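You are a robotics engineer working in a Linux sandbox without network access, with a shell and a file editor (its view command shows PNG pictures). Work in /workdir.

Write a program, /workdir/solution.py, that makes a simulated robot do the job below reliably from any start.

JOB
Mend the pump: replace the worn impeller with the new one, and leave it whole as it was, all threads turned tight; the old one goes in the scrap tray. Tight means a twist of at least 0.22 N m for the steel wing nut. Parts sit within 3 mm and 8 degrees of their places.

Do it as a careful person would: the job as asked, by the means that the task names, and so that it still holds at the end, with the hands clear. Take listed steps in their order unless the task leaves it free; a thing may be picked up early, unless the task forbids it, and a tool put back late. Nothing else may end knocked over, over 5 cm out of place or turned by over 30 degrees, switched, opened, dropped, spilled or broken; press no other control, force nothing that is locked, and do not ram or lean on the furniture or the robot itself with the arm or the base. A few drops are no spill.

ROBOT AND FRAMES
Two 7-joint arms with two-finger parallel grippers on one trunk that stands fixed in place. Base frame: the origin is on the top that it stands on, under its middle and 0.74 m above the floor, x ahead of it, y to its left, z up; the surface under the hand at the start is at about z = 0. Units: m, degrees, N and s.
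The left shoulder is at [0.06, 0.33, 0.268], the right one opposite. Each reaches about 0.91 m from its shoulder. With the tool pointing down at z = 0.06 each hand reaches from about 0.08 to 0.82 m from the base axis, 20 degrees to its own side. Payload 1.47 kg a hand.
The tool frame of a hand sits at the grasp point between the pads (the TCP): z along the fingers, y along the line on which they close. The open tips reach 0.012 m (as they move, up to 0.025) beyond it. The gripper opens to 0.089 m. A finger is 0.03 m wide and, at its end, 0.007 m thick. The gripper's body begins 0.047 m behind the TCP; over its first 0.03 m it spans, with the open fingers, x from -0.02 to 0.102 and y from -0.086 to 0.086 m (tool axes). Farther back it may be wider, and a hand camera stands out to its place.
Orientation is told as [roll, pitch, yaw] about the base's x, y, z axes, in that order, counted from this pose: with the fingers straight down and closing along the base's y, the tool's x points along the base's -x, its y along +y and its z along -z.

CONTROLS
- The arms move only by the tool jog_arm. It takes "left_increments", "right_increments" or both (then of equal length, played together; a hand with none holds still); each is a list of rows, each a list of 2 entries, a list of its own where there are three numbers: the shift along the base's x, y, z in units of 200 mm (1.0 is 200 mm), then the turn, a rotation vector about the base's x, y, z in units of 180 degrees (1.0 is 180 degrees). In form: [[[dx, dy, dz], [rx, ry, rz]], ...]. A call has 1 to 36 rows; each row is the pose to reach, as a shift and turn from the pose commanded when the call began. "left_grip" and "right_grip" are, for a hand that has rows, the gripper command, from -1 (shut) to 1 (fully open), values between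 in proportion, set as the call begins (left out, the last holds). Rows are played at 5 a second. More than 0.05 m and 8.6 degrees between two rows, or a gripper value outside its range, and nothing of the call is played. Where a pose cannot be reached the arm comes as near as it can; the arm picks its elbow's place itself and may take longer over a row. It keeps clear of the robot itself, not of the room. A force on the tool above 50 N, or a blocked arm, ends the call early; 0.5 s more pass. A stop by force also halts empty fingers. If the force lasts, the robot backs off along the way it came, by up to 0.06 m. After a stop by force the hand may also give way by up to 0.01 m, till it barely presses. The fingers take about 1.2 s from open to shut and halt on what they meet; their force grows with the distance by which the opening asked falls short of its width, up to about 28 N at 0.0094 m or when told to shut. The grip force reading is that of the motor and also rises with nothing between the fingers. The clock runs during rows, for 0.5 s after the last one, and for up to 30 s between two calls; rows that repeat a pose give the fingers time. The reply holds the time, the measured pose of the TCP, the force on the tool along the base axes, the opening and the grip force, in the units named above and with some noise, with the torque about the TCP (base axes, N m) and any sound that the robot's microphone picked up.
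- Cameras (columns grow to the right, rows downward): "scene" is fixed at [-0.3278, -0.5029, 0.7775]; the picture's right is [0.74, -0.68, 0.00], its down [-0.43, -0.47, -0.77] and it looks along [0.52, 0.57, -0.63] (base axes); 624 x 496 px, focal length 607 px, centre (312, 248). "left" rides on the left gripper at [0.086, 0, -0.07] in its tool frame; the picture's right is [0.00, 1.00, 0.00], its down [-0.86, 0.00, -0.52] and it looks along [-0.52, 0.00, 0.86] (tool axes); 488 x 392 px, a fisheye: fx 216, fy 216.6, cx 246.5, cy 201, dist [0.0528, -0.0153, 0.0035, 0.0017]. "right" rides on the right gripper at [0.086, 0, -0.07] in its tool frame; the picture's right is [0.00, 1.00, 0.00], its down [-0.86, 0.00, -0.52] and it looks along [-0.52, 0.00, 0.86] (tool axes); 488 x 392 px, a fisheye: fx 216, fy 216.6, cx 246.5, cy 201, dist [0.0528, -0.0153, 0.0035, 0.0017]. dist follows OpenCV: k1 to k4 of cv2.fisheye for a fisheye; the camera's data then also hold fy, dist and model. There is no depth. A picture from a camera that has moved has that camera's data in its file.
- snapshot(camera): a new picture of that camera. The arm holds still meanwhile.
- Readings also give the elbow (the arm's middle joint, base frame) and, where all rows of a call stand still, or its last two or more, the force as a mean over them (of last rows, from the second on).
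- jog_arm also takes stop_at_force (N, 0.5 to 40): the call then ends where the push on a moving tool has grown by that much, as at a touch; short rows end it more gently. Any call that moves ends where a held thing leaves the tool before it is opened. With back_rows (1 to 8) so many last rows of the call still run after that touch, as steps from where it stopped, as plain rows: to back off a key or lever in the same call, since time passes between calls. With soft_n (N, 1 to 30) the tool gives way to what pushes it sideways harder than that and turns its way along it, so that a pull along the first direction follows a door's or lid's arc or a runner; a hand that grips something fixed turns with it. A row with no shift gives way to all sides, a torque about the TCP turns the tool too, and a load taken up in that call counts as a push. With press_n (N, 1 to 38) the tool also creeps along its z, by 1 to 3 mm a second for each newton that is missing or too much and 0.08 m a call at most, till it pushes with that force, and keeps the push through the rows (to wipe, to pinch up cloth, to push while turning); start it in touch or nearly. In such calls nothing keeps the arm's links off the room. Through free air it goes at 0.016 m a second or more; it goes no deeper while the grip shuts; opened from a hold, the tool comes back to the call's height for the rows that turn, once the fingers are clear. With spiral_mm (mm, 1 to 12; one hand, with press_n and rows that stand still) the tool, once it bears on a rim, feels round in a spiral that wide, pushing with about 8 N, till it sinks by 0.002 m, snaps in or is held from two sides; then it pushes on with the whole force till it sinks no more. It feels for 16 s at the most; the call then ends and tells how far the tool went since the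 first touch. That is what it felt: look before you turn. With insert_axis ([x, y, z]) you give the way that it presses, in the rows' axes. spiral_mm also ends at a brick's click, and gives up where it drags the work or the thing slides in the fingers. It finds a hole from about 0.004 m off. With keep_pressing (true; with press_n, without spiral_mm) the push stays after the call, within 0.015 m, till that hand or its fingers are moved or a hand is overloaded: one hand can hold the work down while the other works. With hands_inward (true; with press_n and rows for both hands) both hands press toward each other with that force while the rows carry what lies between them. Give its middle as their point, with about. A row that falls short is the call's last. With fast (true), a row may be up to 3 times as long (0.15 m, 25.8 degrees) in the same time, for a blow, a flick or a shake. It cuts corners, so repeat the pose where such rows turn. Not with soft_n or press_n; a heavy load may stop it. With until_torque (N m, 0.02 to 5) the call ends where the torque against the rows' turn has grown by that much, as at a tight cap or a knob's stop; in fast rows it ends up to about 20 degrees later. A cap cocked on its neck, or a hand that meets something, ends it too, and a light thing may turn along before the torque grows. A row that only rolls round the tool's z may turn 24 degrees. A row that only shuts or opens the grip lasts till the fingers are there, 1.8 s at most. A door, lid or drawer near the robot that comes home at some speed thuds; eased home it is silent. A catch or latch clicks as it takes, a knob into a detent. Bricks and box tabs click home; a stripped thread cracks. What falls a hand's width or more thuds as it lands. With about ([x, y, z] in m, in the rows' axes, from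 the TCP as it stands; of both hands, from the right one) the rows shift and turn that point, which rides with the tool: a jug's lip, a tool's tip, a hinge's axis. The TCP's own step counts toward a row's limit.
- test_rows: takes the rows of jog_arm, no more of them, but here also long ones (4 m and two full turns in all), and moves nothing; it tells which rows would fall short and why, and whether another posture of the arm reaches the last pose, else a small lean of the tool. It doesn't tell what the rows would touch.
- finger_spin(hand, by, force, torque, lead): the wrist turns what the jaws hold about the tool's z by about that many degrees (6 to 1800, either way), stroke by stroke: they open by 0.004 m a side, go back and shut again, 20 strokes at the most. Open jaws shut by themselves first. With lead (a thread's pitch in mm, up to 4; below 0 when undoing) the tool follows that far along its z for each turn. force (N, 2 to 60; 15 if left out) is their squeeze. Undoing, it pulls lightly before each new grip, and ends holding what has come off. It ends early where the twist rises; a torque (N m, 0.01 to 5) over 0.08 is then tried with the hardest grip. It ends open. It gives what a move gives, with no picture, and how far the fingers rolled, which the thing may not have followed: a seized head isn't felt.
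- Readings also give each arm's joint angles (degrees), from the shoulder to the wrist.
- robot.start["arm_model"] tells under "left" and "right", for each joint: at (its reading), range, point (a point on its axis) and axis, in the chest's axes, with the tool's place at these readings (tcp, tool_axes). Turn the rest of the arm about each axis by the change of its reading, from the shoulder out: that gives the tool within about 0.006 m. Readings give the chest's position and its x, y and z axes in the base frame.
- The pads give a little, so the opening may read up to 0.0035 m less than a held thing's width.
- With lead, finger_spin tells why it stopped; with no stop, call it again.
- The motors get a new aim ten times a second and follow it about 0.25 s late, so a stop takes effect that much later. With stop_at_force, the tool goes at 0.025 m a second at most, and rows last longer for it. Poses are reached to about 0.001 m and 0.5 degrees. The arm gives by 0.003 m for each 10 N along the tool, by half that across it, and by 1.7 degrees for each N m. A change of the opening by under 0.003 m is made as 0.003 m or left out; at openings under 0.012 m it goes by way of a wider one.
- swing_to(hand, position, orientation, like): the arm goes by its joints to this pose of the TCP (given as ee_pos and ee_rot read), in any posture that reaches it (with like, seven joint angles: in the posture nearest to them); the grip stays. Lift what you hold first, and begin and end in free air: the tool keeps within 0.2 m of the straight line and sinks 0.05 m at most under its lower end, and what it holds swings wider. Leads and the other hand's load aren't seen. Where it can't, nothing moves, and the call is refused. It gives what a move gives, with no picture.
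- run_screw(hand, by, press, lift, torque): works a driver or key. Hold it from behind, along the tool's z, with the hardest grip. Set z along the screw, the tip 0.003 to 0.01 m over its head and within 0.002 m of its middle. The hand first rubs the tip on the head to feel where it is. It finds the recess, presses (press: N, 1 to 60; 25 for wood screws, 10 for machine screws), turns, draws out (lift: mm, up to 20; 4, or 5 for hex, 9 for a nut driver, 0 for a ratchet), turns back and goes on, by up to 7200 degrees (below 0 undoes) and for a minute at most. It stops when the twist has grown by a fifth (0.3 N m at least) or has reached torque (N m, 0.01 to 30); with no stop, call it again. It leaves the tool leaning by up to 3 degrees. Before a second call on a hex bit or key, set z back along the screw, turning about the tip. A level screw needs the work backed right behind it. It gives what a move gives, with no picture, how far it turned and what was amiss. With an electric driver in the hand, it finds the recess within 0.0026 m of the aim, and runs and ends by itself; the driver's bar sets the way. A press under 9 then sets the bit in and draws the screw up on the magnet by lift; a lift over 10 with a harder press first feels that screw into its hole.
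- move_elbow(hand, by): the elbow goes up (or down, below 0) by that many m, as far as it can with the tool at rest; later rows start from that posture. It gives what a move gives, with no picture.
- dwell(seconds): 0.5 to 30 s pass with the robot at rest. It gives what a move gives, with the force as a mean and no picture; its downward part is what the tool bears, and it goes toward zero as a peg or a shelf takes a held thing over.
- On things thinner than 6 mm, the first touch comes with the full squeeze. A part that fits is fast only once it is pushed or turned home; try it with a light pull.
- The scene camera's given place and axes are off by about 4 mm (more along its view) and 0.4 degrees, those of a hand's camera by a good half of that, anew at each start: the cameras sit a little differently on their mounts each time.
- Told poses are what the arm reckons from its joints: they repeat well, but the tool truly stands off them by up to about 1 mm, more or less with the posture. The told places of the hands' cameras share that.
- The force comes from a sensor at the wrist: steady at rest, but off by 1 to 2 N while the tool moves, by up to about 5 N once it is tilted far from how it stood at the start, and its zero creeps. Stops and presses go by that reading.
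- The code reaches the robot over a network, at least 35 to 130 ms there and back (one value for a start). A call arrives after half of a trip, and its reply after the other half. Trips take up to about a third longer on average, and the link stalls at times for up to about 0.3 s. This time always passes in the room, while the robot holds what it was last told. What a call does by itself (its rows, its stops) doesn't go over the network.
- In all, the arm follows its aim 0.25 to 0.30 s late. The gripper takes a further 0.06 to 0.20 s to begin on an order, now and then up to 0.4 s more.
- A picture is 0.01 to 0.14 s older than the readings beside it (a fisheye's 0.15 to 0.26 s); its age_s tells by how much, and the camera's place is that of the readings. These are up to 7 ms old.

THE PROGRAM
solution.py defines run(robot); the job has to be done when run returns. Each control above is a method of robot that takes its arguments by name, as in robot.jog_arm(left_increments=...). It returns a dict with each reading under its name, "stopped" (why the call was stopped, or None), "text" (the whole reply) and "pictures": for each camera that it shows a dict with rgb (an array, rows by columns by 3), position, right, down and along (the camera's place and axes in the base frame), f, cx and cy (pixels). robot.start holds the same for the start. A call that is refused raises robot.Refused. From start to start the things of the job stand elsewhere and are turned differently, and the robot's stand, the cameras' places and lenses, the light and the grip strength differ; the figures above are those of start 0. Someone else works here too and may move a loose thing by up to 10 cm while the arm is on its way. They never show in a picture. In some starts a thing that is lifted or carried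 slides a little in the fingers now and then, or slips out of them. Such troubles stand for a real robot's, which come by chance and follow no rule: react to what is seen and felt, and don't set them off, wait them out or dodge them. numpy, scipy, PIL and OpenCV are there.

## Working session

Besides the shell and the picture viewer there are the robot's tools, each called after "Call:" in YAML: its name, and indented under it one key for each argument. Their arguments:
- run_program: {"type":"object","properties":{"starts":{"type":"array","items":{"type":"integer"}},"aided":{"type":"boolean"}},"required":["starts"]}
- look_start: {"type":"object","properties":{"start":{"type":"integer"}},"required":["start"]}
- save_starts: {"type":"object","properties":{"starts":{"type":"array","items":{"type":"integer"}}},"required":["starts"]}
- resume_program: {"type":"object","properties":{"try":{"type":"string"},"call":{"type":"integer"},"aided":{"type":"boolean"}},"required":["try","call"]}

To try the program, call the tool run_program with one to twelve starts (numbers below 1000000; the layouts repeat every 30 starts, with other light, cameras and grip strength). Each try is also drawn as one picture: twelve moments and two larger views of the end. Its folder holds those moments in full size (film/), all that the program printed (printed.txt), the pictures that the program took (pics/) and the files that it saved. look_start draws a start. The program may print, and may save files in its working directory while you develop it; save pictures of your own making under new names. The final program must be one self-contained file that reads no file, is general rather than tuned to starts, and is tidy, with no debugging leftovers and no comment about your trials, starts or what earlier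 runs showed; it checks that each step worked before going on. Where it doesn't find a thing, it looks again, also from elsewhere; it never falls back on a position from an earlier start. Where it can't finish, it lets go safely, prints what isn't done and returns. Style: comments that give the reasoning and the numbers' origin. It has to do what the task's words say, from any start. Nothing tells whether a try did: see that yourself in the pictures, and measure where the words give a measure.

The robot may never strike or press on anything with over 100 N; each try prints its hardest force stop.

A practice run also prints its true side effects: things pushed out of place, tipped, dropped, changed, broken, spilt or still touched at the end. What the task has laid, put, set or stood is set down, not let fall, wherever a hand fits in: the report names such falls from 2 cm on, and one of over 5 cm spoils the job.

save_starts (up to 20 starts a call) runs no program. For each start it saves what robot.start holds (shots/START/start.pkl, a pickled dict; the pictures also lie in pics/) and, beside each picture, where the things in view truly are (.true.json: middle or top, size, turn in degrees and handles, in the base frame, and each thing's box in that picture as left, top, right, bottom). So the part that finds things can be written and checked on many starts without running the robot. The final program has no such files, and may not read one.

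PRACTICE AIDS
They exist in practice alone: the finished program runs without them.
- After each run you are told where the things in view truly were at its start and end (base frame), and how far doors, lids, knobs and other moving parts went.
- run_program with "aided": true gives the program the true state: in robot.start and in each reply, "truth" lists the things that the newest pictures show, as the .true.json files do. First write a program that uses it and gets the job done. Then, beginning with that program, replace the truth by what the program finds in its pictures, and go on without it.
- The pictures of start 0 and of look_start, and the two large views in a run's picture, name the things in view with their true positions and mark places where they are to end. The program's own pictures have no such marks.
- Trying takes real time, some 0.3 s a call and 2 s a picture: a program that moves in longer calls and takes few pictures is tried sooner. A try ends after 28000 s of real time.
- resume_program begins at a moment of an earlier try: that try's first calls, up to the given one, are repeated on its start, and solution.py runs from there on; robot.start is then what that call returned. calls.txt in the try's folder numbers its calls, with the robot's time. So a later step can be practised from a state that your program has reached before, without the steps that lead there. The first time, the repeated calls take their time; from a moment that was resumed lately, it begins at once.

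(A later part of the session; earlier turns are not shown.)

```bash
cd /workdir; cat src/c_view.py
```

```text
# ---------------------------------------------------------------------------------------- seeing

CELL = 0.005
GRID = square(np.array([0.3, -0.1]), 0.52, CELL)[32:-28]  # the table from the trunk to the wall
FOUND = 0.8  # an edge score: a part in its right place gives over 1, chance edges under 0.7


class View:
    """One picture of the hand's fisheye camera; mount corrects its told place and axes."""

    def __init__(self, picture, mount):
        self.picture = picture
        self.aim(mount)
        self.rgb = cv2.GaussianBlur(picture['rgb'].astype(np.float32), (0, 0), 0.7)
        # Each pixel's slope as a complex number, squared so that light-to-dark and dark-to-light
        # are alike, and scaled by the slopes nearby so that the lighting drops out. The 12 is about
        # what grain and wood grain give, and keeps them from counting as edges.
        dx, dy = (cv2.Scharr(self.rgb, -1, *order) / 32 for order in ((1, 0), (0, 1)))
        level = cv2.GaussianBlur((dx * dx + dy * dy).sum(2), (0, 0), 2.5) + 12
        self.slopes = ((dx + 1j * dy) ** 2).sum(2) / level
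        brown = self.brownness(point(GRID, 0))
        self.wood = np.median(brown[brown > 0.27])

    def aim(self, mount):
        told = np.array([self.picture[key] for key in ('right', 'down', 'along')], float)
        self.eye = np.array(self.picture['position']) + mount[:3] @ told
        self.axes = Rotation.from_rotvec(mount[3:]).as_matrix() @ told

    def pixels(self, points):
        """Column + 1j * row of each point; the lens ends at 1.1 rad from its axis."""
        lens, seen = self.picture, (points - self.eye) @ self.axes.T
        aside = np.hypot(seen[..., 0], seen[..., 1]) + 1e-12
        angle = np.arctan2(aside, seen[..., 2])
        bent = np.where(angle < 1.1, angle * np.polyval([*lens['dist'][::-1], 1], angle ** 2), 9)
        return (lens['cx'] + lens['f'] * bent / aside * seen[..., 0]
                + 1j * (lens['cy'] + lens['fy'] * bent / aside * seen[..., 1]))

    def step_at(self, place):
        """A search step that cannot jump over an edge there: most of a pixel."""
        return 0.8 * length(place - self.eye) / self.picture['f']

    @staticmethod
    def read(image, pixels):
        return cv2.remap(image, pixels.real.astype(np.float32), pixels.imag.astype(np.float32),
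                         cv2.INTER_CUBIC)

    # Colours are told by red = log(R / G) and yellow = log(G / B), which shade does not change.
    # Wood has about (0.3, 0.4), steel and plastic (0.1, 0.1), brass and the cap (0.3, over 0.8),
    # rust (0.5, 0.6) and the tray (0.9, 0.2). The limits lie midway between these.

    def tints(self, points):
        """Red and yellow at a table of points; NaN where it is too dark or out of sight."""
        rgb = self.read(self.rgb, self.pixels(points))
        level = np.log(np.where(rgb[..., 1:2] > 8, np.maximum(rgb, 0) + 4, np.nan))
        return level[..., 0] - level[..., 1], level[..., 1] - level[..., 2]

    def brownness(self, points):
        """NaN for colours that are no shade of brown or grey."""
        red, yellow = self.tints(points)
        return np.where((red < 0.7) & (yellow < red + 0.3), (red + yellow) / 2, np.nan)

    def paleness(self, points):
        """Reckoned from the wood in the same picture, so that a colour cast drops out."""
        return np.nan_to_num(self.wood - self.brownness(points), nan=1.0)

    def is_grey(self, points):
        return abs(self.paleness(points) - 0.3) < 0.2

    def is_rusty(self, points):
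        red, yellow = self.tints(points)
        return ((red + yellow) / 2 > self.wood + 0.06) & (abs(yellow - red - 0.05) < 0.3)

    def is_yellow(self, points):
        red, yellow = self.tints(points)
        return (yellow > red + 0.35) & (red > -0.1)

    def is_red(self, points):
        red, yellow = self.tints(points)
        return (red > 0.6) & (yellow < red - 0.3)

    def is_reddish(self, points):
        """Redder than most of these points: enough for a line that is blurred with its ground."""
        red, yellow = self.tints(points)
        return (red - yellow > np.nanmedian(red - yellow) + 0.25) & (red > 0.3)

    def shows_colour(self, part, feet):
        """Whether most of the part's lit face has its colour, for a table of places of its foot."""
        z, radius = part.shape.face
        face = [feet + offset for offset in point(radius * unit(np.arange(0, 360, 45)), z)]
        lit = sum(np.isfinite(self.tints(points)[0]) for points in face)
        return sum(part.colour(self, points) for points in face) > np.maximum(lit / 2, 2)

    def shows_gasket(self, xy):
        """Whether it is on the motor at xy. Under the housing, 3 mm of its near side still show."""
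        ways = unit(bearing(self.eye[:2] - xy) + np.arange(-60, 61, 3))
        band = xy + np.arange(0.047, 0.06, 0.001)[:, None, None] * ways
        return self.is_red(point(band, 0.1 + GASKET_THICKNESS)).any(0).mean() > 0.3

    def is_upright(self, nut):
        """For a nut in this pose: on its head it looks alike, but hides its far wing."""
        away = bearing(nut[:2] - self.eye[:2])
        poses = lattice((*nut[:3], away + wrap(nut[3] - away, 180)), (0, 0, 0, 2), (0, 0, 0, 3))
        return self.match(WING_TIP, poses).max() > 0.75 * FOUND

    def confirms(self, part, pose, score):
        return score > FOUND and self.shows_colour(part, pose[None, None, :3]).all()

    def match(self, edges, poses):
        """For each pose, how well the picture's edges lie on these and run the same way."""
        scores, poses = [], np.atleast_2d(poses)
        for some in np.array_split(poses, len(poses) // 2000 + 1):
            rows = (placed if some.shape[1] == 4 else tilted)(edges, some)
            pixels = self.pixels(rows[..., :3])
            way = self.pixels(rows[..., :3] + 0.0005 * rows[..., 3:]) - pixels + 1e-9
            seen = self.read(self.slopes.real, pixels) + 1j * self.read(self.slopes.imag, pixels)
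            scores.append(-(seen * way.conj() / way).real.mean(1))
        return np.concatenate(scores)

    def blurred(self, pixels):
        soft = copy(self)
        soft.slopes = ndimage.gaussian_filter(self.slopes, pixels)
        return soft

    def best(self, edges, poses):
        return poses[self.match(edges, poses).argmax()]

    def polish(self, edges, pose, steps):
        for share in (0.5, 0.2, 0.08):
            pose = self.best(edges, lattice(pose, share * steps, 2 * (steps > 0)))
        return pose, self.match(edges, pose)[0]

    def centre(self, shape, guess, span, depth=0.0):
        """The pose within span (and depth in height) of guess where the rims fit, and its score."""
        step = self.step_at(guess[:3])
        steps = step * np.array([1, 1, 2 * bool(depth), 0])
        counts = np.round(np.array([span, span, depth / 2, 0]) / step)
        return self.polish(shape.rims, self.best(shape.rims, lattice(guess, steps, counts)), steps)

    def fit(self, shape, guess, span):
        """The same with the yaw, where the shape has one."""
        pose, score = self.centre(shape, guess, span)
        if not shape.period:
            return pose, score
        step = self.step_at(guess[:3])
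        steps = np.array([step, step, 0, np.degrees(step / shape.radius)])
        turns = lattice(pose, steps, (0, 0, 0, int(shape.period / 2 / steps[3]) + 1))
        return self.polish(np.r_[shape.rims, shape.marks], self.best(shape.marks, turns), steps)

    def sightings(self, part, floor_at):
        """Poses in this view that look like the part, best first; floor_at is NaN where it can't lie."""
        below = self.eye[:2]
        places = square(below, 0.28, self.step_at(point(below, 0)))
        feet = point(places, floor_at(places))
        feet = feet[self.shows_colour(part, np.nan_to_num(feet)) & np.isfinite(feet[..., 2])]
        found = []
        if len(feet):
            poses = np.c_[feet, np.zeros(len(feet))]
            poses = poses[np.argsort(-self.match(part.shape.rims, poses))]
            while len(poses) and len(found) < 6:
                found.append(self.fit(part.shape, poses[0], 0.002))
                poses = poses[length(poses[:, :2] - poses[0, :2]) > part.shape.radius]
        return sorted(found, key=lambda pair: -pair[1])

    def toppled_nuts(self):
        """Poses of nuts on their sides. They show no round rim, but a grey patch of 2 to 12 sq cm."""
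        places = square(self.eye[:2], 0.25, 0.002)
        labels, _ = ndimage.label(self.is_grey(point(places, 0.008)))
        areas = np.bincount(labels.ravel()) * 0.002 ** 2
        steps = np.array([0.001, 0.001, 0, 6])
        for label in np.flatnonzero((areas > 2e-4) & (areas < 12e-4)):
            poses = lattice((*places[labels == label].mean(0), 0, 0), steps, (5, 5, 0, 30))
            pose, score = self.polish(TOPPLED_NUT, self.best(TOPPLED_NUT, poses), steps)
            if score > 1.2 * FOUND:
                yield pose

    def tray(self):
        """The middle of the red tray (0.125 by 0.115) if all of it shows, else None."""
        labels, count = ndimage.label(self.is_red(point(GRID, 0.02)))
        for label in range(1, count + 1):
            cells = GRID[labels == label].astype(np.float32)
            middle, sides, _ = cv2.minAreaRect(cells)
            if 0.103 < min(sides) and max(sides) < 0.14 and len(cells) * CELL ** 2 > 0.006:
                return np.array(middle)
        return None


def find_askew(views, part, near):
    """A part at any height and tilt that shows its top: its face's middle, its axis and its score.

    Five unknowns are too many for a lattice. So random poses are tried on blurred edges, and the best
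    are tried again with small changes on sharper and sharper ones.
    """
    random, face = np.random.default_rng(0), part.shape.face[0] * UP
    edges = part.shape.rims - np.r_[face, 0, 0, 0]
    middle, span = np.r_[near, 0.115, 0, 0], np.array([0.12, 0.12, 0.11, 42, 42])
    poses = middle + span * random.uniform(-1, 1, (700, 700, 5))
    for blur in (3, 2.5, 2, 1.5, 1.2, 0.9, 0.7, 0.5, 0.3, 0.2):
        coloured = sum(view.shows_colour(part, poses[..., :3] - face) for view in views)
        poses = poses[coloured > len(views) / 2][:30000]
        if not len(poses):
            return None, None, 0.0
        scores = np.mean([view.blurred(blur).match(edges, poses) for view in views], 0)
        best = poses[np.argsort(-scores)[:100]]
        # Steps of up to the blur; a change of height or tilt has to be twice as large to show.
        turn = np.degrees(2 / part.shape.radius)
        steps = blur * views[0].step_at(best[0, :3]) * np.array([1, 1, 2, turn, turn])
        changes = random.normal(size=(60, *best.shape)) * np.linspace(0, 1.3, 60)[:, None, None]
        poses = np.clip(best + steps * changes, middle - span, middle + span)
    axis = Rotation.from_rotvec([*best[0, 3:], 0], degrees=True).apply(UP)
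    return best[0, :3], axis, scores.max()


def gap(mask):
    """Each cell's distance from the mask."""
    return ndimage.distance_transform_edt(~mask) * CELL


def sample(field, xy):
    cells = (xy.reshape(-1, 2) - GRID[0, 0]) / CELL
    return ndimage.map_coordinates(field, cells.T, order=1, mode='nearest').reshape(xy.shape[:-1])


class Table:
    """A plan of the table: each cell's distance from anything on it, and from tall things."""

    def __init__(self, views, pump, low_things):
        # Things hide other cells in each view, so a cell is bare if two views show wood there, or
        # three nearly so (a sheen makes wood paler). Specks under 0.024 wide are noise.
        pale = np.sort([view.paleness(point(GRID, 0)) for view in views], 0)
        wood = (pale[1] < 0.08) | (pale[2] < 0.18)
        taken = gap(gap(ndimage.median_filter(~wood, 3)) > 0.012) > 0.012
        wall, self.pump = GRID[..., 0] > WALL, pump
        # A cream label passes for wood too, so whatever a red border encloses is filled in. Such
        # a thin line shows only from nearby.
        red = np.any([view.is_reddish(point(GRID, 0.015)) & (length(GRID - view.eye[:2]) < 0.42)
                      for view in views], 0)
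        self.bare = gap(taken | wall | (gap(gap(red) > 0.035) > 0.035))
        # Whatever else is over 0.08 wide is taken to be tall. The arm avoids the robot by itself.
        taken &= (GRID[..., 0] > 0.13) & (length(GRID - pump) > 0.11)
        for xy, radius in low_things:
            self.mark(xy, 0.7 * radius)
            taken &= length(GRID - xy) > radius
        self.tall = gap(wall | taken & (gap(gap(~taken) > 0.04) < 0.065))

    def mark(self, xy, radius):
        """Note that something has come to lie here."""
        self.bare = np.minimum(self.bare, length(GRID - xy) - radius)

    def hand_room(self, xy, yaw, lean):
        """The least gap from tall things and the pump to the hand's wrist, camera and body."""
        ahead, aside, tilt = unit(yaw), unit(yaw + 90), np.sin(np.radians(lean))
        discs = [(xy - 0.15 * tilt * ahead, 0.055), (xy - (CAMERA_OFFSET + 0.16 * tilt) * ahead, 0.025)]
        discs += [(xy - 0.07 * tilt * ahead + side * aside, 0.03) for side in (-0.055, 0, 0.055)]
        return np.min([np.minimum(sample(self.tall, centre), length(centre - self.pump) - 0.085) - radius
                       for centre, radius in discs], 0)

    def hides(self, xy, eye):
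        """Whether a tall thing is in the line of sight, of which two thirds run lower than its top."""
        return sample(self.tall, np.linspace(xy, (xy + 2 * eye[:2]) / 3, 20)).min() <= 0

    def cruise(self, start, end):
        """The height to keep on this way; the hand is 0.105 wide of its TCP at most."""
        room = sample(self.tall, np.linspace(start, end, 30)).min()
        return OVER_PUMP if room > 0.115 else OVER_ALL
```

```bash
cd /workdir; cat src/d_arm.py
```

```text
# ---------------------------------------------------------------------------------------- moving

def attitude(yaw, lean):
    """The hand's turn from straight down; a lean takes the wrist toward the camera's side."""
    return Rotation.from_euler('yz', [-lean, yaw], degrees=True)


def easy_yaw(xy):
    """The yaw at which the last wrist joint is in the middle of its range."""
    return bearing(xy[..., :2] - SHOULDER[:2]) - 180


def backed_off(target, yaw, lean, rise):
    """So much higher than target, back along the fingers, and drawn in as far as the reach asks."""
    back = attitude(yaw, lean).apply(UP)
    place = target + rise * (back / back[2] if lean > 0 else UP)
    wrist = place + WRIST * back - SHOULDER
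    excess = 1 - np.sqrt(REACH ** 2 - wrist[2] ** 2) / length(wrist[:2])
    return place - point(max(excess, 0) * wrist[:2], 0)


def increments(rows):
    """Rows of shift and turn in the units of jog_arm."""
    return [[(shift / 0.2).tolist(), (turn / 180).tolist()] for shift, turn in rows]


class Arm:
    """The right arm. Moves are reckoned from the measured pose, so errors do not add up."""

    def __init__(self, robot):
        self.robot = robot
        self.reply = robot.start
        self.opening = FULL_OPENING
        self.load = None
        self.snapped = False
        self.idle_twist = 0.0  # the wrist's reading just before the fingers last shut
        self.blocked = []  # places, yaws and leans at which the hand has been held up

    @property
    def pos(self):
        return np.array(self.reply['right_ee_pos'])

    @property
    def yaw(self):
        """Not wrapped: the wrist joint tells which turn the hand is in."""
        rough = easy_yaw(self.pos) - self.reply['right_joint angles'][6]
        return rough + wrap(self.reply['right_ee_rot'][2] - rough)

    @property
    def lean(self):
        """Leans come in steps of 4 degrees, which keeps the reading's noise out."""
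        return -4.0 * round(self.reply['right_ee_rot'][1] / 4)

    @property
    def width(self):
        return self.reply['right_grip_width']

    @property
    def push(self):
        return self.reply['right_wrist_force'][2]

    @property
    def twist(self):
        """How hard the held part resists a clockwise turn."""
        return self.reply['right_wrist_torque'][2] - self.idle_twist

    def row_to(self, target, yaw, lean):
        now = Rotation.from_euler('xyz', self.reply['right_ee_rot'], degrees=True)
        return target - self.pos, (attitude(yaw, lean) * now.inv()).as_rotvec(degrees=True)

    def jog(self, rows, **options):
        """Play the rows and see that the load is still held; true if the call was stopped."""
        self.reply = self.robot.jog_arm(right_increments=increments(rows), **options)
        self.snapped |= 'snap' in self.reply['text']
        part = self.load
        if part and not part.fitted:
            part.xy = self.pos[:2] - part.aside * unit(self.yaw + 90)
        too_narrow = part and self.width < part.width - part.play - 0.002
        if too_narrow or part and 'left the tool' in self.reply['text']:
            self.load = None
            raise Trouble(f'the {part.name} slipped out of the fingers')
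        return bool(self.reply['stopped'])

    def reaches(self, way, yaw, leans):
        """The first row goes half the way, so that a turn of over 180 is tried the right way round."""
        leans = np.broadcast_to(leans, len(way))
        rows = [self.row_to((self.pos + way[0]) / 2, (self.yaw + yaw) / 2, leans[0])]
        rows += [self.row_to(place, yaw, lean) for place, lean in zip(way, leans)]
        return 'every row is in reach' in self.robot.test_rows(right_increments=increments(rows))['text']

    def held_up(self, goal):
        self.blocked.append((self.pos[:2], self.yaw, self.lean))
        kind = Trouble if self.reply['stopped'] else OutOfReach
        return kind(f'the hand did not get to {goal}')

    def move(self, target, yaw=None, lean=None, **options):
        """Go straight, in rows under the limits of 0.05 m and 8.6 degrees and calls under 180."""
        start = np.r_[self.pos, self.yaw, self.lean]
        end = np.r_[target, start[3] if yaw is None else yaw, self.lean if lean is None else lean]
        steps = int(max(length((end - start)[:3]) / 0.04, length((end - start)[3:]) / 7.5)) + 1
        for leg in np.array_split(np.linspace(start, end, steps + 1)[1:], (steps + 19) // 20):
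            stopped = self.jog([self.row_to(pose[:3], *pose[3:]) for pose in leg], **options)
            if stopped or length(self.pos - leg[-1, :3]) > 0.012:
                raise self.held_up(np.round(leg[-1, :3], 3))

    def raise_elbow(self):
        """After work near the trunk the elbow stays out sideways, low enough to sweep the table."""
        aside = (self.reply['right_elbow'] - SHOULDER)[:2] @ unit(easy_yaw(self.pos) + 90)
        if abs(aside) > 0.12 and length((self.pos - SHOULDER)[:2]) > 0.2:
            self.reply = self.robot.move_elbow(hand='right', by=0.3)

    def back_off(self, rise):
        self.move(backed_off(self.pos, self.yaw, self.lean, rise))

    def settle(self, target, yaw=None, within=0.0004):
        """Take out the millimetre that a move leaves; in part steps, as the joints stick a little."""
        for _ in range(3):
            shift, turn = self.row_to(target, self.yaw if yaw is None else yaw, self.lean)
            if length(shift[:2]) < within and abs(shift[2]) < 2 * within and length(turn) < 0.4:
                return
            self.jog([(0.7 * shift, 0.7 * turn)])

    def feel(self, shift, force, step):
        """Move till the push has grown by force; true at a touch."""
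        steps = min(int(length(shift) / step) + 1, 36)
        rows = [(shift * (i + 1) / steps, np.zeros(3)) for i in range(steps)]
        return self.jog(rows, stop_at_force=force)

    def feel_to(self, z, force, step):
        return self.feel(UP * (z - self.pos[2]), force, step)

    def nudge(self, rise):
        """The second row stands still, so the force is read as a mean."""
        self.jog([(UP * rise, np.zeros(3))] * 2)

    def spiral(self):
        self.jog([STILL] * 2, press_n=8, spiral_mm=3, insert_axis=[0, 0, -1])

    def roll(self, degrees, rise=0.0, step=23.0, **options):
        """Turn about the vertical; rows that only roll may be 24 degrees long, others 8.6."""
        steps = min(int(abs(degrees) / (min(step, 8) if self.lean else step)) + 1, 36)
        shares = np.arange(1, steps + 1) / steps
        return self.jog([(UP * rise * share, UP * degrees * share) for share in shares], **options)

    def open(self, opening):
        self.load, self.opening = None, opening
        if abs(self.width - opening) > 0.003:
            self.jog([STILL], right_grip=2 * opening / FULL_OPENING - 1)

    def grip(self, part):
        self.idle_twist = self.reply['right_wrist_torque'][2]
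        self.jog([STILL], right_grip=-1)
        if abs(self.width - part.width) > part.play:
            raise Trouble(f'the fingers shut to {self.width} m, not on the {part.name}')
        self.load = part

    def picture(self):
        """A picture is up to 0.26 s older than its pose, so the arm rests first."""
        self.reply = self.robot.dwell(seconds=0.5)
        return self.robot.snapshot(camera='right')['pictures']['right']
```

```bash
cd /workdir; sed -n 1,330p src/e_job.py
```

```text
# ---------------------------------------------------------------------------------------- the job

# Makeshift grips for a fallen nut: on its side at any yaw, and upright with the tips over the studs.
ANYHOW = dict(shape=replace(NUT, period=0), stud=None, hold=0.026, width=0.025, play=0.011,
              opening=0.048, flat=True)
BY_WINGS = dict(hold=0.035, width=0.009, play=0.007)


class Job:
    def __init__(self, robot):
        self.robot, self.arm = robot, Arm(robot)
        self.mount = np.zeros(6)
        self.table = self.tray = self.pump = None
        self.studs = 0.0  # the first stud's bearing from the pump's axis
        grey, yellow = View.is_grey, View.is_yellow
        self.nuts = [Part(f'{nth} wing nut', NUT, grey, STRAINER_TOP, STUD_TOP, 0.0285, 0.0145, 0.042, k)
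                     for k, nth in enumerate(('first', 'second', 'third'))]
        self.strainer = Part('strainer', STRAINER, grey, 0.139, 0.151, 0.057, 0.030, 0.05)
        self.ring = Part('wear ring', RING, yellow, 0.148, 0.155, 0.028, 0.0564, 0.072)
        self.housing = Part('housing', HOUSING, grey, 0.100, STUD_TOP, 0.065, 0.0496, 0.066)
        self.cap = Part('impeller cap', CAP, yellow, 0.139, 0.147, 0.0275, 0.0178, 0.032)
        self.worn = Part('worn impeller', IMPELLER, View.is_rusty, 0.112, 0.147, 0.04, 0.0212, 0.036)
        self.new = Part('new impeller', IMPELLER, grey, 0.112, 0.147, 0.04, 0.0212, 0.036, fitted=False)
        # The gasket is wider than the jaws open, so it is taken by its wall.
        self.gasket = Part('gasket', GASKET, View.is_red, 0.1, STUD_TOP, 0.026, 0.0115, 0.028,
                           aside=0.05, flat=True)
        self.motor = Part('motor', MOTOR, grey, 0.0)
        self.covers = [self.strainer, self.ring, self.housing, self.cap]
        self.stack = self.covers + [self.worn, self.new, self.motor]
        self.todo = []

    # -- what is where

    def top(self):
        return next(part for part in self.stack if part.fitted)

    def home(self, part):
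        """The place of the part's foot on the pump."""
        xy = self.pump + STUD_CIRCLE * unit(self.studs + 120 * part.stud) if part.is_nut else self.pump
        return point(xy, part.seat + PITCH * part.turns)

    def neighbours(self, *parts):
        """The other parts that lie about."""
        names = [part.name for part in parts]
        return [part for part in self.nuts + self.stack if not part.fitted and part.name not in names]

    def floor(self, part, xy):
        """The height at which the part would lie loose at these places; NaN where it cannot."""
        z = np.where(length(xy - self.tray) < 0.055, TRAY_FLOOR, 0.0)
        z = np.where(sample(self.table.tall, xy) > 0, z, np.nan)
        on_pump = STRAINER_TOP if part.is_nut and self.strainer.fitted else np.nan
        z = np.where(length(xy - self.pump) < STRAINER.radius, on_pump, z)
        z = np.where(length(xy - self.pump) < 0.025, np.nan, z)  # the strainer's boss
        for other in self.neighbours(part) + [nut for nut in self.nuts if nut.fitted]:
            z = np.where(length(xy - other.xy) < 0.7 * other.shape.radius, np.nan, z)
        if part is self.housing:
            z = np.where(length(xy - self.strainer.xy) < 0.025, PLATE, z)
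            z = z - GASKET_THICKNESS * self.gasket.fitted
        return z

    # -- getting about

    def travel(self, target, yaw, lean):
        """Up, over and down; the last stretch slowly where the hand has little room."""
        arm, options = self.arm, {}
        top = arm.load.held_at if arm.load else FINGER_TIP
        top += self.table.cruise(arm.pos[:2], target[:2]) if self.table else OVER_ALL
        if length(arm.pos[:2] - target[:2]) > 0.02 or abs(yaw - arm.yaw) > 20:
            if arm.pos[2] < top - 0.003:
                arm.back_off(top - arm.pos[2])
            arm.raise_elbow()
            above = backed_off(target, yaw, lean, max(top - target[2], 0))
            if max(arm.pos[0], above[0]) > OFF_WALL[0] + 0.01:
                arm.move(np.minimum(arm.pos, OFF_WALL))
                arm.move(np.minimum(above, OFF_WALL), yaw, lean)
            if target[2] < top - 0.003:
                arm.move(above, yaw, lean)
                arm.raise_elbow()
        if target[2] < min(arm.pos[2], OVER_PUMP) and self.table.hand_room(target[:2], yaw, lean) < 0:
            options['stop_at_force'] = 6
        arm.move(target, yaw, lean, **options)

    def look(self, target, yaw, lean=0.0):
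        """The picture tells where it was taken from, so it is of use even if the arm falls short."""
        with suppress(OutOfReach):
            self.travel(backed_off(target, yaw, lean, 0), yaw, lean)
        return View(self.arm.picture(), self.mount)

    def look_round(self, near=None):
        """New views for as long as they are asked for: first from over a place, then from afar."""
        poses = [(place, yaw + turn) for turn in (0, 40) for place, yaw in LOOKOUTS]
        if near is not None:
            near = np.minimum(near, OFF_WALL[:2])
            z = max(self.table.cruise(near, near) + 0.04, OVER_FALLEN)
            poses = [(point(near, z), easy_yaw(near) + turn) for turn in (0, 70, -70)] + poses
        for place, yaw in poses:
            way = [backed_off(place, yaw, 0, rise) for rise in (0.33 - place[2], 0)]
            if self.arm.reaches(way, yaw, 0):
                yield self.look(place, yaw)

    def hand_pose(self, part, pose):
        """A yaw and lean that give the hand room to hold the part in this pose; None if out of reach."""
        xy, turn_home = pose[:2], self.turn_home(part, pose[3])
        wanted = (easy_yaw(xy) if part.hand_yaw is None else part.hand_yaw) - turn_home / 2
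        if part.is_nut:
            # The wings have to lie between the pads, which bring them into line from 35 degrees off.
            wanted = easy_yaw(xy) + wrap(pose[3] - easy_yaw(xy), 180)
            yaws = [wanted + turn + half for turn in (0, -15, 15, -35, 35) for half in (0, -180, 180)
                    if abs(wanted + half - easy_yaw(xy)) < MOST_TWIST - 15]
        else:
            yaws = [wanted + turn for turn in sorted(range(-140, 141, 20), key=abs)
                    if abs(wanted + turn + turn_home - easy_yaw(self.pump)) < MOST_TWIST]
        return self.roomiest(part, pose, {(yaw, lean): 0 for lean in (0, 12, 20, 28) for yaw in yaws
                                          if lean >= part.lean and abs(yaw - easy_yaw(xy)) < MOST_TWIST})

    def roomiest(self, part, pose, drawbacks):
        """The best in reach of these yaws and leans, each of which comes with a drawback of its own."""
        wants = {hand: drawbacks[hand] + self.want_of_room(part, pose, *hand) for hand in drawbacks}
        for yaw, lean in sorted((hand for hand in wants if wants[hand] < np.inf), key=wants.get):
            target = part.grip(pose[:3], yaw)
            way = [backed_off(target, yaw, lean, rise) for rise in (OVER_PUMP, 0.1)]
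            # The 0.015 to spare are for the elbow, which may come there by another way.
            if self.arm.reaches(way + [target - 0.015 * UP], yaw, lean):
                return yaw, lean
        return None

    def want_of_room(self, part, pose, yaw, lean):
        """The sum of what is missing round a hand that holds the part in this pose."""
        tcp = part.grip(pose[:3], yaw)[:2]
        room = self.table.hand_room(tcp, yaw, lean) if pose[2] < ON_PUMP else 0.0
        if room < -0.02:  # which is all that the plan of the table has to spare
            return np.inf
        low = tcp + np.outer([-1, 1], (part.opening / 2 + 0.004) * unit(yaw + 90))
        if lean:  # which brings the camera down as low as the parts that lie about
            low = np.r_[low, tcp - np.outer([0.09, 0.115], unit(yaw))]
        gaps = [length(low - other.xy).min() - other.shape.radius for other in self.neighbours(part)]
        gaps += [length(low - self.home(nut)[:2]).min() - 0.006 for nut in self.nuts]
        if part.hold < 0.03:
            gaps.append(max(sample(self.table.bare, low).min(), 0))
        want = -np.minimum(np.r_[np.subtract(gaps, 0.012), room], 0).sum()
        if lean and part.shape is not IMPELLER:  # which then has to be taken afresh
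            want += 0.015 + lean / 2000
        for xy, its_yaw, its_lean in self.arm.blocked:
            if length(xy - tcp) < 0.06 and abs(wrap(its_yaw - yaw)) < 30 and lean <= its_lean:
                want += 0.04
        return want

    # -- finding things

    def calibrate(self, xy):
        """Find how the camera really sits from five views of the strainer; None if it isn't there.

        As the hand turns about its own axis, a camera that is off sees the strainer wander, and the
        two heights tell a shift of the camera from a tilt.
        """
        views, seen = [], []
        for z, turn in ((0.33, 90), (0.27, 90), (0.27, 0), (0.27, -90), (0.33, -90)):
            view = self.look(point(xy, z), easy_yaw(xy) + turn)
            pose, score = view.centre(STRAINER, np.r_[xy, self.strainer.seat, 0], 0.018, depth=0.014)
            if not view.confirms(self.strainer, pose, score):
                return None
            views.append(view)
            seen.append(view.axes @ (pose[:3] - view.eye))

        def misfit(unknown):
            """In units of the likely error: the mount's as told, 0.3 mm across the line of sight."""
            errors = [unknown[2:5] / 0.0025, unknown[5:] / 0.004]
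            for view, place in zip(views, seen):
                view.aim(unknown[2:])
                error = view.axes @ (point(unknown[:2], self.strainer.seat) - view.eye) - place
                errors.append((error - 0.7 * place * (error @ place) / (place @ place)) / 0.0003)
            return np.concatenate(errors)

        solved = least_squares(misfit, np.r_[xy, self.mount], x_scale=0.001).x
        self.pump, self.mount = solved[:2], solved[2:]
        return views

    def survey(self):
        """Find the pump, the tray and the new impeller, and make a plan of the table."""
        views = [self.look(*lookout) for lookout in LOOKOUTS]

        def find(name, seen_in):
            for view in chain(views[::-1], self.look_round()):
                view.aim(self.mount)
                found = seen_in(view)
                if found is not None:
                    return found
            raise Trouble(f'the {name} is not to be seen')

        def best_place(part, height, least, view):
            found = view.sightings(part, lambda xy: height)
            return found[0][0][:2] if found and found[0][1] > least else None

        def pump_in(view):
            # The camera's mount isn't known yet, which about halves the score.
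            xy = best_place(self.strainer, self.strainer.seat, FOUND / 2, view)
            return None if xy is None else self.calibrate(xy)

        close = find('pump', pump_in)
        for view in views + close:
            view.aim(self.mount)
        self.find_studs(close[2], self.pump)
        for part in self.nuts + self.stack:
            part.xy = self.home(part)[:2]
        self.tray = find('scrap tray', View.tray)
        # The leaflets show impellers too, so more than the usual score is asked for.
        self.new.xy = find(self.new.name, partial(best_place, self.new, 0.0, 1.25 * FOUND))
        self.table = Table(views + close[::2], self.pump, [(self.tray, 0.1), (self.new.xy, 0.055)])

    def find_studs(self, view, xy):
        """Set the pump's place, near xy, and its bearing by its studs or their nuts and a wide rim."""
        edges = []
        for nut in self.nuts:
            centre = STUD_CIRCLE * unit(self.studs + 120 * nut.stud)
            edges.append(placed(NUT.rims, (*centre, self.home(nut)[2], 0))[0] if nut.fitted
                         else stud(centre, xy + centre - view.eye[:2]))
        edges, step = np.vstack(edges), view.step_at(point(xy, STUD_TOP))
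        turns = lattice((*xy, 0, 0), (0, 0, 0, 0.25), (0, 0, 0, 240))
        pose, steps = view.best(edges, turns), np.array([step, step, 0, 0.7])
        widest = self.strainer if self.strainer.fitted else self.motor
        edges = np.r_[edges, placed(widest.shape.rims, (0, 0, widest.seat, 0))[0]]
        pose, _ = view.polish(edges, view.best(edges, lattice(pose, steps, (5, 5, 0, 6))), steps)
        self.pump, self.studs = pose[:2], self.studs + pose[3]

    def sits_on_pump(self, part, yaw=None, lean=0.0):
        """Look for the part in its place on the pump, from up to three sides, and note how it sits."""
        easy = easy_yaw(self.home(part))
        sides = ((easy if yaw is None else yaw, lean, 0.008), (easy + 60, 0, 0.02), (easy - 60, 0, 0.11))
        home = self.home(part)
        self.arm.open(part.opening)
        for yaw, lean, span in sides:
            view = self.look(point(home[:2], 0.26), yaw, lean)
            # The studs hide the holes that tell the yaw of the strainer and the housing.
            fit = view.centre if part in (self.strainer, self.housing) else view.fit
            pose, score = fit(part.shape, np.r_[home, 0], 0.006 if part.is_nut else span)
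            beside_stud = part.is_nut and length(pose[:3] - home) > 0.006
            if view.confirms(part, pose, score) and not beside_stud:
                part.xy, part.foot, part.yaw = pose[:2], pose[2], pose[3]
                if not part.is_nut:
                    self.find_studs(view, part.xy)
                if not self.strainer.fitted and part is not self.strainer:
                    self.gasket.fitted = view.shows_gasket(self.pump)
                if part is self.strainer:
                    part.yaw = self.studs
                elif part is self.housing:
                    thirds = lattice((*pose[:3], self.studs), (0, 0, 0, 120), (0, 0, 0, 1))
                    part.yaw = view.best(OUTLET, thirds)[3]
                if part.home_yaw is None:
                    part.home_yaw = part.yaw - self.studs
                return True
        return False

    def find_on_pump(self, part, yaw=None, lean=0.0):
        if not self.sits_on_pump(part, yaw, lean):
            raise Trouble(f'the {part.name} is not to be seen on the pump')

    def places_to_try(self, part):
        """Where a loose part was last, and then whatever looks like it, there and farther off."""
        last = np.r_[part.xy, self.floor(part, part.xy), part.yaw]
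        if np.isfinite(last[2]):
            yield last
        for view in self.look_round(part.xy):
            for pose, score in view.sightings(part, partial(self.floor, part)):
                # Print on a box or the robot's screws can pass for a small part from afar.
                cluttered = pose[2] == 0 and sample(self.table.bare, pose[:2]) <= 0
                least = FOUND * (1.5 if cluttered and part.shape.radius < 0.02 else 1)
                if score > least and not self.table.hides(pose[:2], view.eye):
                    yield pose
            toppled = view.toppled_nuts() if part.is_nut else ()
            for pose in sorted(toppled, key=lambda pose: length(pose[:2] - part.xy)):
                low = self.floor(part, pose[:2]) <= TRAY_FLOOR
                if low and not self.table.hides(pose[:2], view.eye) and self.stand_up(part, pose[:2]):
                    yield np.r_[part.xy, 0, part.yaw]

    def find_loose(self, part):
        """Find a part that lies about, and end just over it with the hand turned to take it."""
        self.arm.open(part.opening)
        for guess in self.places_to_try(part):
            for _ in range(3):
                hand = self.hand_pose(part, guess)
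                if not hand:
                    break
                # From this height the whole part shows between the fingers.
                rise = 0.05 + part.shape.radius
                view = self.look(backed_off(part.grip(guess[:3], hand[0]), *hand, rise), *hand)
                found, score = view.fit(part.shape, guess, 0.02)
                if part.is_nut:
                    score -= 0.2  # what the curved sides of a toppled one add to chance
                if not view.confirms(part, found, score) or np.isnan(self.floor(part, found[:2])):
                    break
                turned = part.shape.period and abs(wrap(found[3] - guess[3], part.shape.period)) > 25
                if length(found[:2] - guess[:2]) < 0.01 and not turned:
                    part.xy, part.foot, part.yaw = found[:2], found[2], found[3]
                    if part.is_nut and not view.is_upright(found):
                        self.tip_over(part)
                        raise Trouble(f'the {part.name} stood on its head')
                    return
                guess = found
        raise Lost(f'the {part.name} is not to be found')

    def turn_home(self, part, yaw):
        """The least turn that brings a part from this yaw to how it sat on the pump."""
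        if part.is_nut or part is self.worn or not part.shape.period:
            return 0.0
        home_yaw = (self.worn if part is self.new else part).home_yaw
        return wrap(self.studs + home_yaw - yaw, part.shape.period)

    def find_tray(self):
        above = self.look(point(self.tray, 0.28), self.worn.hand_yaw, self.worn.lean)
        for view in chain([above], self.look_round(self.tray)):
            found = view.tray()
            if found is not None:
                self.tray = found
                return
        raise Trouble('the scrap tray is not to be seen')

    def plan_spots(self, parts):
        """Choose where each of these parts is to lie, the largest first, and the hand's yaw for it."""
        def room_for(part):
            return max(part.shape.radius, part.opening / 2 + 0.02)

        taken = [(other.xy, other) for other in self.neighbours(*parts)]
        # From 0.24 to 0.62 out from its shoulder, the arm still gets at a part that is moved by 0.1.
        cells = GRID[::2, ::2].reshape(-1, 2)
        cells = cells[(cells[:, 0] > 0.21) & (abs(length(cells - SHOULDER[:2]) - 0.43) < 0.19)]
        stretch = np.maximum(length(cells - SHOULDER[:2]) - 0.56, 0)
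        middle = (easy_yaw(cells) + easy_yaw(self.pump)) / 2
        for part in sorted(parts, key=lambda part: -part.shape.radius):
            spare = sample(self.table.bare, cells) - room_for(part)
            for xy, other in taken:
```

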